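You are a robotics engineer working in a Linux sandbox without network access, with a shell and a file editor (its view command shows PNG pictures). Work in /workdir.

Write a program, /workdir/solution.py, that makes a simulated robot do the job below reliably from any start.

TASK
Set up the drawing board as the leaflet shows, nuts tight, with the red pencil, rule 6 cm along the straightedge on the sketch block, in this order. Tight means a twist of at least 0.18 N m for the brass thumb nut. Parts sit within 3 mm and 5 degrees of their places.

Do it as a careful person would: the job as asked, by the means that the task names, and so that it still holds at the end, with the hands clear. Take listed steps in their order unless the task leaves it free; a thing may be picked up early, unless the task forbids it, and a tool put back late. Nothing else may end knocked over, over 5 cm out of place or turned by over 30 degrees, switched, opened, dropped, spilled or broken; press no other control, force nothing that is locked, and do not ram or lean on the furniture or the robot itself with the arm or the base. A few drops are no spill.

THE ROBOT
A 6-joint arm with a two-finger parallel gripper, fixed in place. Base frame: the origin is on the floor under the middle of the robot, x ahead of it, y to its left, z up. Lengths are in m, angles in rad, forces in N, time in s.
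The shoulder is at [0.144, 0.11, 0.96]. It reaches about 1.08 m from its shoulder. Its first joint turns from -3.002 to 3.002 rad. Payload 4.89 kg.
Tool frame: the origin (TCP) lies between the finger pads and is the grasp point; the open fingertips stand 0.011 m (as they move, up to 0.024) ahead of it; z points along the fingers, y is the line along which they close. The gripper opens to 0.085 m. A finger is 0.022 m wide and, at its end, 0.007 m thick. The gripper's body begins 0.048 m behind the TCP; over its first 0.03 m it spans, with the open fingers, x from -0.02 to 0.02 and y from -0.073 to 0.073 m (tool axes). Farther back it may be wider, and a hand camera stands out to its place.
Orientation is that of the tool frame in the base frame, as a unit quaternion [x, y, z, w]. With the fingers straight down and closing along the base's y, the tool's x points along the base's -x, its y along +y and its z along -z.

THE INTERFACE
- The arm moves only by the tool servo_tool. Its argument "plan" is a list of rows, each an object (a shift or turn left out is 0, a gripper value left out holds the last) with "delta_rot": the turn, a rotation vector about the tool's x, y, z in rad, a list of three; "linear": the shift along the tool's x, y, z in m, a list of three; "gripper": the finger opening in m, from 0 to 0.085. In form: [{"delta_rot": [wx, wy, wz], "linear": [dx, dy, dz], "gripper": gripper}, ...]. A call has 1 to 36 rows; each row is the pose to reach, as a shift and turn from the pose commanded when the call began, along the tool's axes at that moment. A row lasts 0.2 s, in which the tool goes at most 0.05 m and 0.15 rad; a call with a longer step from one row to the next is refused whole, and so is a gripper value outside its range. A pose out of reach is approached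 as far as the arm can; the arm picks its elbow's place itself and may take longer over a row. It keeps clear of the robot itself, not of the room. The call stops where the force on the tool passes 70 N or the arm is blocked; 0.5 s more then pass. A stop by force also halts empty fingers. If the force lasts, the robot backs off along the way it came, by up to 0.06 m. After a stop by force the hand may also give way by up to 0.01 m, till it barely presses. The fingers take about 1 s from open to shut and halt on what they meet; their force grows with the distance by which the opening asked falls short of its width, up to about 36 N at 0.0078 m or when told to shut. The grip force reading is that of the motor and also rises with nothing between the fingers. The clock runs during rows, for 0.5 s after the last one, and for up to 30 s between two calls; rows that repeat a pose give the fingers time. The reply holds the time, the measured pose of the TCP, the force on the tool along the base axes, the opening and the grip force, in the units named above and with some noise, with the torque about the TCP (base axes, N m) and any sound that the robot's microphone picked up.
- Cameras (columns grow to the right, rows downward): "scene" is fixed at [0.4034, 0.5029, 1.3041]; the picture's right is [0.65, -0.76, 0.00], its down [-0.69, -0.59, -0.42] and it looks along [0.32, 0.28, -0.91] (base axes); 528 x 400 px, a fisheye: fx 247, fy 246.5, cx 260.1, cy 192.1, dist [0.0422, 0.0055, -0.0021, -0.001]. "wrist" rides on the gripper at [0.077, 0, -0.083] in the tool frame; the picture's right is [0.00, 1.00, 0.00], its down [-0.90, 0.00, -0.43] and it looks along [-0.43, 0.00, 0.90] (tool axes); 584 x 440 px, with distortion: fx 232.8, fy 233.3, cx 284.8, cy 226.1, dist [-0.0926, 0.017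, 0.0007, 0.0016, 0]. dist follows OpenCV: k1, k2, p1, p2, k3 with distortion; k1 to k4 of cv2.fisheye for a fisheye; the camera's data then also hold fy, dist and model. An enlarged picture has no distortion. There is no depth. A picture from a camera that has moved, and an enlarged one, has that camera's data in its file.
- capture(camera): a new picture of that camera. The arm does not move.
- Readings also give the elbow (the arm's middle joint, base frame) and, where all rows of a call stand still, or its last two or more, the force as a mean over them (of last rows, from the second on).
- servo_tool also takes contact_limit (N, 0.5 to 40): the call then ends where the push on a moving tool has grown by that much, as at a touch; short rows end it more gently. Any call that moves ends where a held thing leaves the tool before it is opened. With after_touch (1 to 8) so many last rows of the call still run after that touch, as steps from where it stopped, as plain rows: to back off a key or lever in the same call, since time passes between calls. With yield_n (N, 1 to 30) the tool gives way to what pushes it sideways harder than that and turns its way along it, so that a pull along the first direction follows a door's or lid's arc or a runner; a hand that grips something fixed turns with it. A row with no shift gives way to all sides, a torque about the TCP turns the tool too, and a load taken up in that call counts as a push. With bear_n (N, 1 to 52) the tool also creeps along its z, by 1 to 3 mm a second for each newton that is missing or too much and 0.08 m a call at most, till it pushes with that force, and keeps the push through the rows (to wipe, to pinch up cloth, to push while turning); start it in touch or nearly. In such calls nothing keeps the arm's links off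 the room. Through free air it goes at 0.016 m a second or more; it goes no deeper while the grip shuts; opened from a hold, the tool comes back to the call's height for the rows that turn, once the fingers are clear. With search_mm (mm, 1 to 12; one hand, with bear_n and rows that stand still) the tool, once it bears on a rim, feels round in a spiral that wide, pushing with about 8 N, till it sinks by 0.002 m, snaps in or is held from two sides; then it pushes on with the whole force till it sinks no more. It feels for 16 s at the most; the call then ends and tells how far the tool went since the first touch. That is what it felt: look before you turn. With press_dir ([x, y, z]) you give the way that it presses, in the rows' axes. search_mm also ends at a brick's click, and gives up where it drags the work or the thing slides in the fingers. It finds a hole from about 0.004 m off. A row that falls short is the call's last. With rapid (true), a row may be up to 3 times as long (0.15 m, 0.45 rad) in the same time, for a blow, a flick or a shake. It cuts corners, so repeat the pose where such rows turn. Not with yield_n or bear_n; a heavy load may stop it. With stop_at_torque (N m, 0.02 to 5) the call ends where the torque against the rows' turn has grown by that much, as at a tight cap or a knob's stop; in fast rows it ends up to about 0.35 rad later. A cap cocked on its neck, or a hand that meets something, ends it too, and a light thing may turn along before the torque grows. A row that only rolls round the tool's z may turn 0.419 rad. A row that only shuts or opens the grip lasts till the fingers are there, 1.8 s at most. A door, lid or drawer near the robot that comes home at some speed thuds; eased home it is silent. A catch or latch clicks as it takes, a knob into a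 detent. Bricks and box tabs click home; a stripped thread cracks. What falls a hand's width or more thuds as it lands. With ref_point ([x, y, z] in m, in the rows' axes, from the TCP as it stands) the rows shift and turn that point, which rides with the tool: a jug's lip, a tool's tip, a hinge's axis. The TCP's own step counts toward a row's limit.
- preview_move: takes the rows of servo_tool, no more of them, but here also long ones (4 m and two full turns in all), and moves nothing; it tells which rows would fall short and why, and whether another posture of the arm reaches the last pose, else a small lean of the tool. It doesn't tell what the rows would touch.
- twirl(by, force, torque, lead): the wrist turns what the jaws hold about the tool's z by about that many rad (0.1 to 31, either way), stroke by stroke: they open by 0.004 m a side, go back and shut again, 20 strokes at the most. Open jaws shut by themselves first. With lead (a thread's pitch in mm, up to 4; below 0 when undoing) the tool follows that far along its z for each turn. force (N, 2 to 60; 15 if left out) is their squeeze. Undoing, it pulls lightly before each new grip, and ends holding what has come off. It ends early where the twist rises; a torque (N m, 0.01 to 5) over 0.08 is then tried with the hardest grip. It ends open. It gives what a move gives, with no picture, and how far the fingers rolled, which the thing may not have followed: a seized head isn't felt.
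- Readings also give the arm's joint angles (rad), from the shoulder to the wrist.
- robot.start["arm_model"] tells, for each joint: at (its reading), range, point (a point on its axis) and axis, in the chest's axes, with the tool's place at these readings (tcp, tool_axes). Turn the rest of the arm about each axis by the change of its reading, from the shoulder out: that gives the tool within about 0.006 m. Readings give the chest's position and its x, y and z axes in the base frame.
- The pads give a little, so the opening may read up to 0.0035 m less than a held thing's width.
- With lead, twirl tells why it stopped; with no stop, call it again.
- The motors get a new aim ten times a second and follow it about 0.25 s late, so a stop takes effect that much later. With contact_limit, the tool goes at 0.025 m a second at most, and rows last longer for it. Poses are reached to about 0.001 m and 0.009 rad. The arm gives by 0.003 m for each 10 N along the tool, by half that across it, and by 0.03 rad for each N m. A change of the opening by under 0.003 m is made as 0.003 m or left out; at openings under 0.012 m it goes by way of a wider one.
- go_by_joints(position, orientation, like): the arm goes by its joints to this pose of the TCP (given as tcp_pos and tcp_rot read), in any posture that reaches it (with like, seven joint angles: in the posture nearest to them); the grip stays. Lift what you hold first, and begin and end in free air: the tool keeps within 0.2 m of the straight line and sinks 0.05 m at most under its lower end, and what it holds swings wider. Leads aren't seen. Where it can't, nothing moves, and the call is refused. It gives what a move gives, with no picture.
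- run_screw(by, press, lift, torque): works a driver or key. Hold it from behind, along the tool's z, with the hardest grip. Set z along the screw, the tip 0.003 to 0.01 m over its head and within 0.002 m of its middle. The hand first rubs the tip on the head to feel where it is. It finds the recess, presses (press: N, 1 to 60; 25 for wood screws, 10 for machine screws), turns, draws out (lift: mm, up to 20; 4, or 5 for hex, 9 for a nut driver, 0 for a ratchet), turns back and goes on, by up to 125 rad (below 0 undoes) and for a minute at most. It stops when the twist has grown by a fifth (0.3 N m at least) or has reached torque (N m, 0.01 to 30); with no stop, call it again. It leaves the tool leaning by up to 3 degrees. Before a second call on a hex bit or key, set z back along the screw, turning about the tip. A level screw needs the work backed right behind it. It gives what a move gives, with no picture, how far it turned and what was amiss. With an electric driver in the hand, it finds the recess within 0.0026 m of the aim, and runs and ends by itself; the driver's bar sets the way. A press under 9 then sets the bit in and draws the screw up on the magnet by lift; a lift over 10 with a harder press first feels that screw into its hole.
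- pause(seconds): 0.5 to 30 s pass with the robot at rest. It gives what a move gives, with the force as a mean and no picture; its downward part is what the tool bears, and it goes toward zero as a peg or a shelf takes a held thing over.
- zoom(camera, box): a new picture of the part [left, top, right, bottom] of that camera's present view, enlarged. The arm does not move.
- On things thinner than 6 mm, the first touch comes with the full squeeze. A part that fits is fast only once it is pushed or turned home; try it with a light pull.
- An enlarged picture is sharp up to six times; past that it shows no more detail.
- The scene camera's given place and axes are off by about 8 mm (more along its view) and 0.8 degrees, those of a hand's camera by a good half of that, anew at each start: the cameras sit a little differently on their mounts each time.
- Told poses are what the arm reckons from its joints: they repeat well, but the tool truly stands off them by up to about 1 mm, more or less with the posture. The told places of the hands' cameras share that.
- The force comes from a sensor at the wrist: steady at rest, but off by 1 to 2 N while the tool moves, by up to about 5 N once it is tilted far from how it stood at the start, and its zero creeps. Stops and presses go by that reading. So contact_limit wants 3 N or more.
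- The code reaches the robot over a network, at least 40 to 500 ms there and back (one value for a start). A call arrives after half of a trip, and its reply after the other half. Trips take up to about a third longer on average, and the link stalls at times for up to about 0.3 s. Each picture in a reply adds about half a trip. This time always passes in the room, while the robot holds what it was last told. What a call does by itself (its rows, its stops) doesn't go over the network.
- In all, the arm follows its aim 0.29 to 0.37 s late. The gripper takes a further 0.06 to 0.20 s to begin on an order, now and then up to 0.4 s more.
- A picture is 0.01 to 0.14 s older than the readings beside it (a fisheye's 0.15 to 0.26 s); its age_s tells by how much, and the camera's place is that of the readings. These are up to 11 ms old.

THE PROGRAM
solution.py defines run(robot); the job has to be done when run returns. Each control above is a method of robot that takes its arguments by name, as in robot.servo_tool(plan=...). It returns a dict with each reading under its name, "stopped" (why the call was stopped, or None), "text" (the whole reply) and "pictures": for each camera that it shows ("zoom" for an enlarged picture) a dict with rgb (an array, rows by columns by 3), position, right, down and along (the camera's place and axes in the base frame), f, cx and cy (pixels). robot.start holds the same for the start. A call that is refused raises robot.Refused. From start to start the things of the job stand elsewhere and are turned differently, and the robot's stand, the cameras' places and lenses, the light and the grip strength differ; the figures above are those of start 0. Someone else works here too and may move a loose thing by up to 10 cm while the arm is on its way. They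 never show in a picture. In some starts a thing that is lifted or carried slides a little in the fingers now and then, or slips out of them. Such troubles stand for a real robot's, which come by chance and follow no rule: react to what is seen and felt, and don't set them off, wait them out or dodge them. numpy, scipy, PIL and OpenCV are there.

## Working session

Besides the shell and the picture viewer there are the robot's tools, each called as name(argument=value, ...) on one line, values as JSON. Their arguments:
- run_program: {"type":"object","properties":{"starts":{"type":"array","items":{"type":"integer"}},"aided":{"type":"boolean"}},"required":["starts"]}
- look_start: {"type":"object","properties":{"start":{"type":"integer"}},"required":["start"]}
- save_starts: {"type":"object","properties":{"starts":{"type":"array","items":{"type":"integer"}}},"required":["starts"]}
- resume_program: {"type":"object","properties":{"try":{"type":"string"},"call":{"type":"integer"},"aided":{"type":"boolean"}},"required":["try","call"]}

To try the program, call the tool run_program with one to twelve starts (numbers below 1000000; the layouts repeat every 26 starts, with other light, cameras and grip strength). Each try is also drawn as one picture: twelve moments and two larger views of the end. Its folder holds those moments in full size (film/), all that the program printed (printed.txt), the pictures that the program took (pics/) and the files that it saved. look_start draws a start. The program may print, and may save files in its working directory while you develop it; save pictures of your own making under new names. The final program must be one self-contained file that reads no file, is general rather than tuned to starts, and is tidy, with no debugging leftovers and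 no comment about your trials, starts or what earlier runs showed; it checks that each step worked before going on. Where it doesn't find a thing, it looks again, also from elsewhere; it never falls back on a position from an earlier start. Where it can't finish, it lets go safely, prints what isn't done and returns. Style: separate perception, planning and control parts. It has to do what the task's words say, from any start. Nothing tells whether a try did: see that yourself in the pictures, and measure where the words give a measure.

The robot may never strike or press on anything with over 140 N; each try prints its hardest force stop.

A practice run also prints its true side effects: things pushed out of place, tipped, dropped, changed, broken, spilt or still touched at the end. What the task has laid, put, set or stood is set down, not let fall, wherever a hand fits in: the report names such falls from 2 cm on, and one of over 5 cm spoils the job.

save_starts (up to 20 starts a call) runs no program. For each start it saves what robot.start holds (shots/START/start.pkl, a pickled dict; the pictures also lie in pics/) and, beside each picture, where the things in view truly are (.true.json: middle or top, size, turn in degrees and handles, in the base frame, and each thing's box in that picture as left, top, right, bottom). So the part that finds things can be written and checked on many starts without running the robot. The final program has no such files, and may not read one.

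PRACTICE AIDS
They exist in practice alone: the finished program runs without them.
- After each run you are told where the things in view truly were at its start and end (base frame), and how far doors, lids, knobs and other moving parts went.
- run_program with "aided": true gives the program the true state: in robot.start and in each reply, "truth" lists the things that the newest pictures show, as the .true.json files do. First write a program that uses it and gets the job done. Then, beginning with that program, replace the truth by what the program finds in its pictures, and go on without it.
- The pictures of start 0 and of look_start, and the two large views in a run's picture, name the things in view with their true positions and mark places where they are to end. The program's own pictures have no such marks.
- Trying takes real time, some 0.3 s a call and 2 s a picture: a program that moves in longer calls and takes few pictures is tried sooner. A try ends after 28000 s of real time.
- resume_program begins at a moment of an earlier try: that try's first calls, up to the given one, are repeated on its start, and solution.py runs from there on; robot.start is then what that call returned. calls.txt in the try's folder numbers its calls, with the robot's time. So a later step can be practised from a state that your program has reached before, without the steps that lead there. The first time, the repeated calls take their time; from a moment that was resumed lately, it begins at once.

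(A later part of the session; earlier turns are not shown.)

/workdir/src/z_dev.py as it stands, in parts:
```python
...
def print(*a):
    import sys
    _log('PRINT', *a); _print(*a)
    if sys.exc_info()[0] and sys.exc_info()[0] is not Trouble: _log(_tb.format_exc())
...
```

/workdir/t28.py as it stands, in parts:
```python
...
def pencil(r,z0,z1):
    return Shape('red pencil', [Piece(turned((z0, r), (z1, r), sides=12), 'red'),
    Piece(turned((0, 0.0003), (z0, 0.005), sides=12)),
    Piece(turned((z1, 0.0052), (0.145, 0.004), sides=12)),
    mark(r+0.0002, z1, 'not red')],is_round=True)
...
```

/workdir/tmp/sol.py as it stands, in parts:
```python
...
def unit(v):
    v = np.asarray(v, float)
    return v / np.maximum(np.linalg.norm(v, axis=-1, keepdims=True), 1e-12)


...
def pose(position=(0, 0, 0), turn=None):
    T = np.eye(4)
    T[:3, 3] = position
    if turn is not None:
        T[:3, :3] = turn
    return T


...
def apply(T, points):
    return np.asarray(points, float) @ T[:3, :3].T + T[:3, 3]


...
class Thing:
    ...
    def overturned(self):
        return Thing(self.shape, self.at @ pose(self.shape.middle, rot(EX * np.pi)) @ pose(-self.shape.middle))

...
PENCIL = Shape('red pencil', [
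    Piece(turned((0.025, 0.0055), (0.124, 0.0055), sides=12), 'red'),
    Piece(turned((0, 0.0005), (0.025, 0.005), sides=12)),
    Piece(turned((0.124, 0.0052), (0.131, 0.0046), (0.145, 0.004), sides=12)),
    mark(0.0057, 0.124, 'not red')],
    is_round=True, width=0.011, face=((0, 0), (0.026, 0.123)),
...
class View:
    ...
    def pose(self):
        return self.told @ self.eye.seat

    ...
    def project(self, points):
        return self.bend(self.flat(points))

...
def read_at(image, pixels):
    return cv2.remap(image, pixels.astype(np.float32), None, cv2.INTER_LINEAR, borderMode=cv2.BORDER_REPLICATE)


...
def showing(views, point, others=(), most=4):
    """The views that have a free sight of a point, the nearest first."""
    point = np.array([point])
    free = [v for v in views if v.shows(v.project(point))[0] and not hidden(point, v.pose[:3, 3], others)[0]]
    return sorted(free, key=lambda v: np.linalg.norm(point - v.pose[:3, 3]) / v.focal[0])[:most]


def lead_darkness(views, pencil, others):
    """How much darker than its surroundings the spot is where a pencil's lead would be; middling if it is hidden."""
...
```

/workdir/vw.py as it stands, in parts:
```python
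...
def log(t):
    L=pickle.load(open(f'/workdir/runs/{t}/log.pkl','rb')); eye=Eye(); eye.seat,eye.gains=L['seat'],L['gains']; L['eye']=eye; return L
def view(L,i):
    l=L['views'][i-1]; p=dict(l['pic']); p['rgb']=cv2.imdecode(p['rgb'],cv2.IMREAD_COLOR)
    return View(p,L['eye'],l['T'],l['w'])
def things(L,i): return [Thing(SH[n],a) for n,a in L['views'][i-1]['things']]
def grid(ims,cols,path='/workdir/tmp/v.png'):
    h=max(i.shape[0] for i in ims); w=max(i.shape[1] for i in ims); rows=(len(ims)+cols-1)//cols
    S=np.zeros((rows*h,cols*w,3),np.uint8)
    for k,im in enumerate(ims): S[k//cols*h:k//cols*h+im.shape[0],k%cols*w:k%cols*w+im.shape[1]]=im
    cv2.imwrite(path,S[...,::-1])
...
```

```bash
cd /workdir; echo == 56; grep -v "roll =\|pause \|servo_tool \|track_b" runs/023_start56/dev.txt | cut -c1-170 | sed -n '10,22p;30,42p'; echo == 58; grep -n "DROP" runs/023_start58/dev.txt; awk '/DROP peg/{f=1} f' runs/023_start58/dev.txt | grep "survey\|examine = peg\|take\|DROP" | cut -c1-250 | head; echo == 59;  awk '/rule_line >/{f=1} f' runs/023_start59/dev.txt | grep -v "track_b\|servo_tool\|pause" | cut -c1-150 | sed -n '5,62p'
```

```text
== 56
[134 c65 p29] touch = True sketch block [105.7  -0.3  -0.3] lean 0.2 yaw 0.2
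[138 c67 p29] touch = False [0.8001 0.2828 0.8204]
[139 c68 p29] fit_part = False
[139 c68 p29] fit_part > 
[155 c78 p35] examine = sketch block [105.8  -0.5  -0. ] lean 0.0 yaw 0.1 s0.68
[155 c78 p35] fit_part = True
[155 c78 p35] screw_on > 
[155 c78 p35] fit_part > 
[171 c86 p39] survey = red pencil [ 136.  -220.9  -16. ] lean 1.6 yaw -1.8; peg [ 178.  -186.7  -20.4] lean 4.0 yaw 1.1; peg [  93.8 -275.   -19.5] lean 0.6 yaw -0.7; thu
[182 c95 p45] examine = thumb nut [ 191.1 -270.5  -19.8] lean 0.0 yaw -3.4 s0.86
[182 c95 p45] take > slope 0>0 open 0.040 yaw 0>15 grasp [ 0.      0.     27.7018]
[196 c102 p46] touch = False [0.8839 0.0198 0.7674]
[199 c104 p46] take = thumb nut [ 190.9 -270.2  -19.8] lean 0.0 yaw 0.2 s0.95 w 0.0259 load [ 0.6575 -0.     28.0606]
[247 c128 p56] examine = thumb nut [144.5 -92.9  -6.5] lean 90.0 yaw 16.8 s0.81
[275 c137 p62] examine = thumb nut [ -73.2 -295.3  -19.8] lean 0.0 yaw -5.4 s0.86
[275 c137 p62] take > slope 0>0 open 0.040 yaw 30>15 grasp [ 0.      0.     27.7018]
[286 c142 p63] touch = False [ 0.621  -0.0049  0.7674]
[289 c144 p63] take = thumb nut [ -73.  -295.3  -19.7] lean 0.0 yaw 0.2 s0.92 w 0.0252 load [ 0.6538  0.     27.9538]
[302 c147 p64] regard s0.94 shift [-0.2498  0.2494  0.1234] turn [-0.  -0.6 -0. ]
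[310 c151 p65] touch = True thumb nut [104.9  55.2  21.9] lean 0.1 yaw -14.7
[313 c153 p65] touch = False [0.8014 0.344  0.8394]
[315 c154 p65] fit_part = False
[315 c154 p65] screw_on = False
[315 c154 p65] screw_on > 
[315 c154 p65] fit_part > 
[328 c164 p71] examine = thumb nut [105.   54.8  21.8] lean 0.0 yaw -12.8 s0.86
== 58
26:[188 c110 p46] DROP thumb nut [131.1 -66.9  42.6] lean 48.9 yaw 29.3
128:[772 c380 p147] DROP peg [ -52.6 -135.9   17.4] lean 11.4 yaw 2.5
[772 c380 p147] DROP peg [ -52.6 -135.9   17.4] lean 11.4 yaw 2.5
[834 c425 p170] survey = red pencil [ 134.9 -220.3  -15.5] lean 1.3 yaw 6.2; peg [ -57.5 -298.2  -19.1] lean 1.4 yaw 0.4
[846 c434 p176] examine = peg [ -56.8 -298.2  -20.3] lean 0.0 yaw 3.3 s0.81
[846 c434 p176] take > slope 0>0 open 0.029 yaw -75>15 grasp [ 0.      0.     53.1647]
[860 c441 p177] take = peg [ -56.7 -298.4  -20.2] lean 0.0 yaw 0.1 s0.9 w 0.0149 load [-0.1857  0.     52.833 ]
[913 c476 p195] examine = peg [  0.1 102.4 -10. ] lean 0.0 yaw 93.3 s0.84
[970 c516 p218] survey = red pencil [ 134.9 -220.5  -15.5] lean 1.3 yaw 6.2
[1034 c559 p241] survey = red pencil [ 135.  -220.3  -15.5] lean 1.3 yaw 6.2
[1110 c611 p270] survey = red pencil [ 134.8 -220.6  -15.5] lean 1.3 yaw 6.2
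== 59
[1437 c647 p274] examine = red pencil [ 136.7 -218.3  -16.1] lean 2.2 yaw -3.1 s0.84
[1437 c647 p274] return_pencil = True
[1449 c656 p280] examine = red pencil [ 136.8 -217.9  -16.1] lean 2.3 yaw -2.5 s0.83
[1449 c656 p280] take > slope 2>0 open 0.025 yaw -0>-0 grasp [  0.    0.  107.2]
[1461 c661 p281] touch = False [0.7264 0.0663 0.8507]
[1465 c663 p281] take = red pencil [ 136.8 -218.1  -16.1] lean 2.3 yaw 0.3 s0.89 w 0.0108 load [ -0.338   -0.     107.2643]
[1470 c665 p281] DROP red pencil [ 113.7 -175.3   52.6] lean 13.1 yaw -6.5
[1471 c666 p281] PRINT Mishap: forced drop.
[1471 c666 p281] recover > 
[1475 c668 p281] touch = False [0.7012 0.0798 0.9553]
[1477 c669 p281] rule_line > 
[1492 c682 p290] examine = straightedge [-0.6 -0.7  5. ] lean 0.0 yaw -179.9 s0.69
[1510 c690 p294] survey = red pencil [  84.6 -213.2  -18.8] lean 74.4 yaw 1.1
[1510 c690 p294] return_pencil > 
[1523 c699 p300] examine = red pencil [  84.7 -213.4  -19.7] lean 74.3 yaw 0.7 s0.82
[1535 c708 p306] examine = red pencil [  84.8 -213.7  -19.8] lean 74.4 yaw 0.8 s0.83
[1535 c708 p306] take > slope 52>22 open 0.025 yaw 94>-0 grasp [-13.5905   0.      96.9054]
[1558 c713 p307] touch = False [0.672  0.1633 0.7793]
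[1561 c715 p307] take = red pencil [  86.  -213.7  -19.8] lean 74.4 yaw 94.9 s0.96 w 0.0108 load [23.7978 -0.     94.3774]
[1561 c715 p307] park > red pencil [ 136.5 -218.2  -16.1] lean 0.0 yaw 0.4
[1574 c718 p307] DROP red pencil [  73.3 -171.3    0.5] lean 34.6 yaw 36.4
[1575 c719 p307] PRINT Mishap: forced drop.
[1575 c719 p307] recover > 
[1579 c721 p307] touch = False [0.6725 0.1733 0.8842]
[1581 c722 p307] return_pencil > 
[1598 c731 p311] survey = red pencil [ 162.9 -196.2  -17.3] lean 85.5 yaw -8.7
[1611 c740 p317] examine = red pencil [ 163.5 -195.8  -17. ] lean 85.3 yaw -8.1 s0.83
[1623 c749 p323] examine = red pencil [ 163.5 -195.8  -16.7] lean 85.4 yaw -8.1 s0.84
[1623 c749 p323] take > slope 33>52 open 0.025 yaw 80>-0 grasp [-16.8191   0.      97.9057]
[1640 c754 p324] touch = False [0.7731 0.187  0.7672]
[1644 c756 p324] take = red pencil [ 164.4 -195.9  -16.7] lean 85.4 yaw 80.9 s0.98 w 0.0108 load [67.9577  0.     72.8084]
[1644 c756 p324] park > red pencil [ 136.5 -218.2  -16.1] lean 0.0 yaw 0.4
[1663 c760 p325] regard s0.95 shift [-0.43   -0.208   0.3455] turn [ 0.  -0.2 -0. ]
[1683 c766 p325] touch = True red pencil [ 136.3 -218.6  -17.1] lean 0.2 yaw 0.6
[1687 c768 p325] touch = False [0.6888 0.0693 0.8583]
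[1688 c769 p325] return_pencil = False
[1688 c769 p325] return_pencil > 
[1704 c779 p331] examine = red pencil [ 135.6 -222.7  133.1] lean 177.9 yaw -5.9 s0.84
[1716 c788 p337] examine = red pencil [ 135.8 -217.8  -16.1] lean 1.9 yaw -11.7 s0.87
[1716 c788 p337] take > slope 2>0 open 0.025 yaw -0>-0 grasp [  0.    0.  107.2]
[1727 c793 p338] touch = False [0.7286 0.0666 0.8509]
[1731 c795 p338] take = red pencil [ 136.  -218.   -16.1] lean 1.9 yaw 0.4 s0.9 w 0.0108 load [  0.1063   0.     107.7059]
[1731 c795 p338] park > red pencil [ 136.5 -218.2  -16.1] lean 0.0 yaw 0.4
[1733 c797 p339] regard s0.41 shift [ 0.1602 -0.4306 -0.4548] turn [0.  0.1 0. ]
[1751 c801 p339] touch = True red pencil [ 137.2 -217.9  -15.7] lean 0.1 yaw 0.3
[1755 c803 p339] touch = False [0.7295 0.0704 0.8812]
[1756 c804 p339] return_pencil = False
[1756 c804 p339] return_pencil > 
[1770 c814 p345] examine = red pencil [ 136.7 -216.   -16.1] lean 3.7 yaw -8.4 s0.85
[1770 c814 p345] return_pencil = True
[1783 c823 p351] examine = red pencil [ 132.4 -224.6  133.2] lean 176.5 yaw -15.7 s0.80
[1783 c823 p351] take > slope 57>30 open 0.025 yaw 57>135 grasp [-18.3597   0.      74.4   ]
[1827 c828 p352] touch = False [0.7374 0.0818 0.8198]
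[1831 c830 p352] take = red pencil [ 133.  -224.8  133.2] lean 176.5 yaw -122.4 s0.87 w 0.0108 load [ 73.0935   0.     -21.8284]
[1831 c830 p352] park > red pencil [146.5 189.4 -10.4] lean 90.0 yaw 135.4
[1838 c831 p352] PRINT Mishap: the red pencil left the fingers.
[1838 c831 p352] recover > 
[1842 c833 p352] touch = False [0.7803 0.1326 0.8731]
```

```bash
cd /workdir && cat > t39.py <<'E'
from vw import *
import glob,re
def cases(pat):
    for d in sorted(glob.glob('runs/'+pat)):
        if not os.path.exists(d+'/log.pkl'): continue
        L=None
        for l in open(d+'/dev.txt'):
            if 'examine = red pencil' not in l: continue
            i=int(re.search(r' p(\d+)\]',l).group(1)); L=L or log(d[5:])
            if i>=len(L['views']): continue
            T=things(L,i+1); P=[t for t in T if t.shape is PENCIL]
            if not P: continue
            vs=[view(L,k) for k in (i-4,i-2,i)]
            yield d[5:],i,vs,P[0],[t for t in T if t is not P[0]]
if __name__=='__main__':
    ims=[]
    for t,i,vs,p,o in cases('023_start59'):
        if i in (331,351):
            print(i,[round(lead_darkness([v],p,o),2) for v in vs],[round(lead_darkness([v],p.overturned(),o),2) for v in vs])
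            ims+=[v.rgb for v in vs]
    grid(ims,3)
E
python3 t39.py
```

```text
331 [np.float32(0.08), 0.2, np.float32(0.77)] [0.2, 0.2, 0.2]
351 [np.float32(0.15), 0.2, np.float32(0.42)] [0.2, 0.2, 0.2]
```

View /workdir/tmp/v.png

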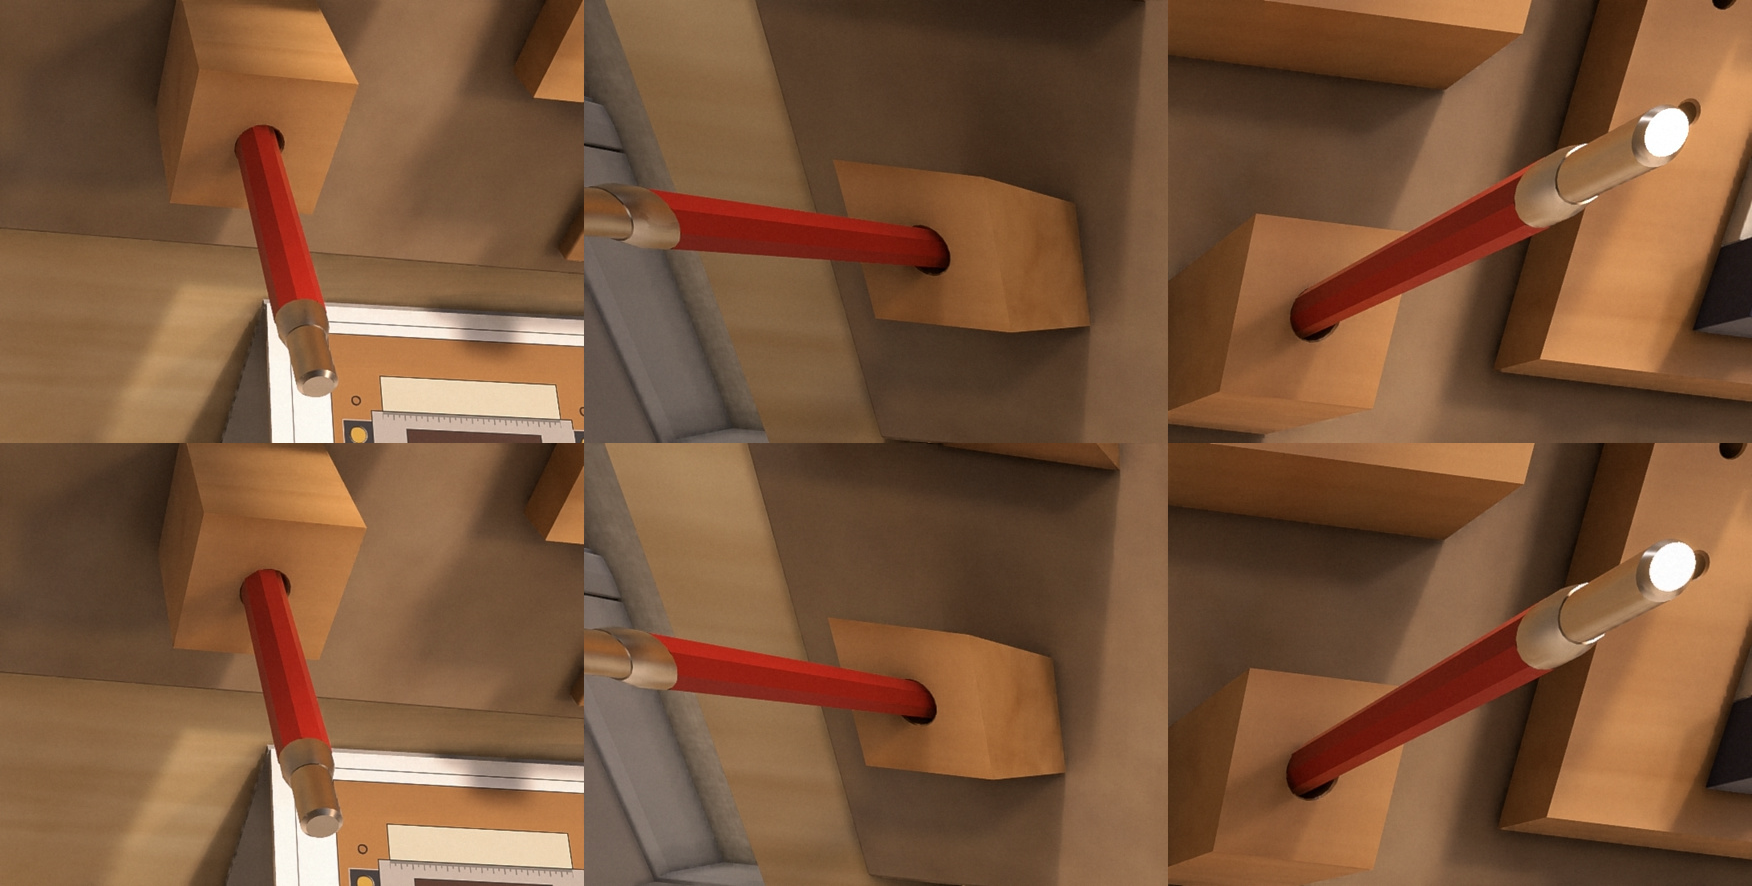

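```bash
cd /workdir && cat > t40.py <<'E'
from t39 import *
def dark(views,pencil,others):
    return [float(lead_darkness([v],pencil,others)) for v in showing(views,apply(pencil.at,(0,0,0.0015)),others)]
def flank(views,pencil,others,z):
    "edge strength across the axis at height z: per view profile of gradient by radius"
    out=[]
    axis=pencil.at[:3,2]; c=apply(pencil.at,(0,0,z))
    for v in showing(views,c,others):
        side=unit(np.cross(axis,v.pose[:3,3]-c)); r=np.linspace(-0.006,0.006,49)
        sp=c+np.linspace(-0.002,0.002,7)[:,None,None]*axis+np.outer(r,side)
        p=np.log(read_at(v.smooth,v.project(sp))+5).mean(0)
        g=np.linalg.norm(p[2:]-p[:-2],axis=1); r=r[1:-1]
        out.append(min(g[(r>0.0032)&(r<0.0052)].max(),g[(r<-0.0032)&(r>-0.0052)].max()))
    return out
rows=[]
for t,i,vs,p,o in cases('0[12]*'):
    if t[:3]<'015': continue
    up=abs(p.at[2,2])>0.95
    if up and p.at[2,2]<0: p=p.overturned()
    q=p.overturned()
    rows.append((t,i,up,dark(vs,p,o),dark(vs,q,o),flank(vs,p,o,0.006),flank(vs,q,o,0.009)))
pickle.dump(rows,open('tmp/ends.pkl','wb'))
f=lambda x:np.round(x,2)
for r in rows:
    if not r[2]: print(r[0],r[1],'lead',f(r[3]),'other',f(r[4]),'| flank lead',f(r[5]),'other',f(r[6]))
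U=[r for r in rows if r[2]]
print(len(U))
for r in U:
    if len(r[4])<2 or min(r[4])>0.08: print('up',r[0],r[1],f(r[4]),f(r[6]))
print(np.percentile([np.median(r[6]) for r in U if r[6]],[0,1,5,50]))
E
python3 t40.py
```

```text
Traceback (most recent call last):
  File "/workdir/t40.py", line 16, in <module>
    for t,i,vs,p,o in cases('0[12]*'):
                      ~~~~~^^^^^^^^^^
  File "/workdir/t39.py", line 7, in cases
    for l in open(d+'/dev.txt'):
             ~~~~^^^^^^^^^^^^^^
FileNotFoundError: [Errno 2] No such file or directory: 'runs/011_start1/dev.txt'
```

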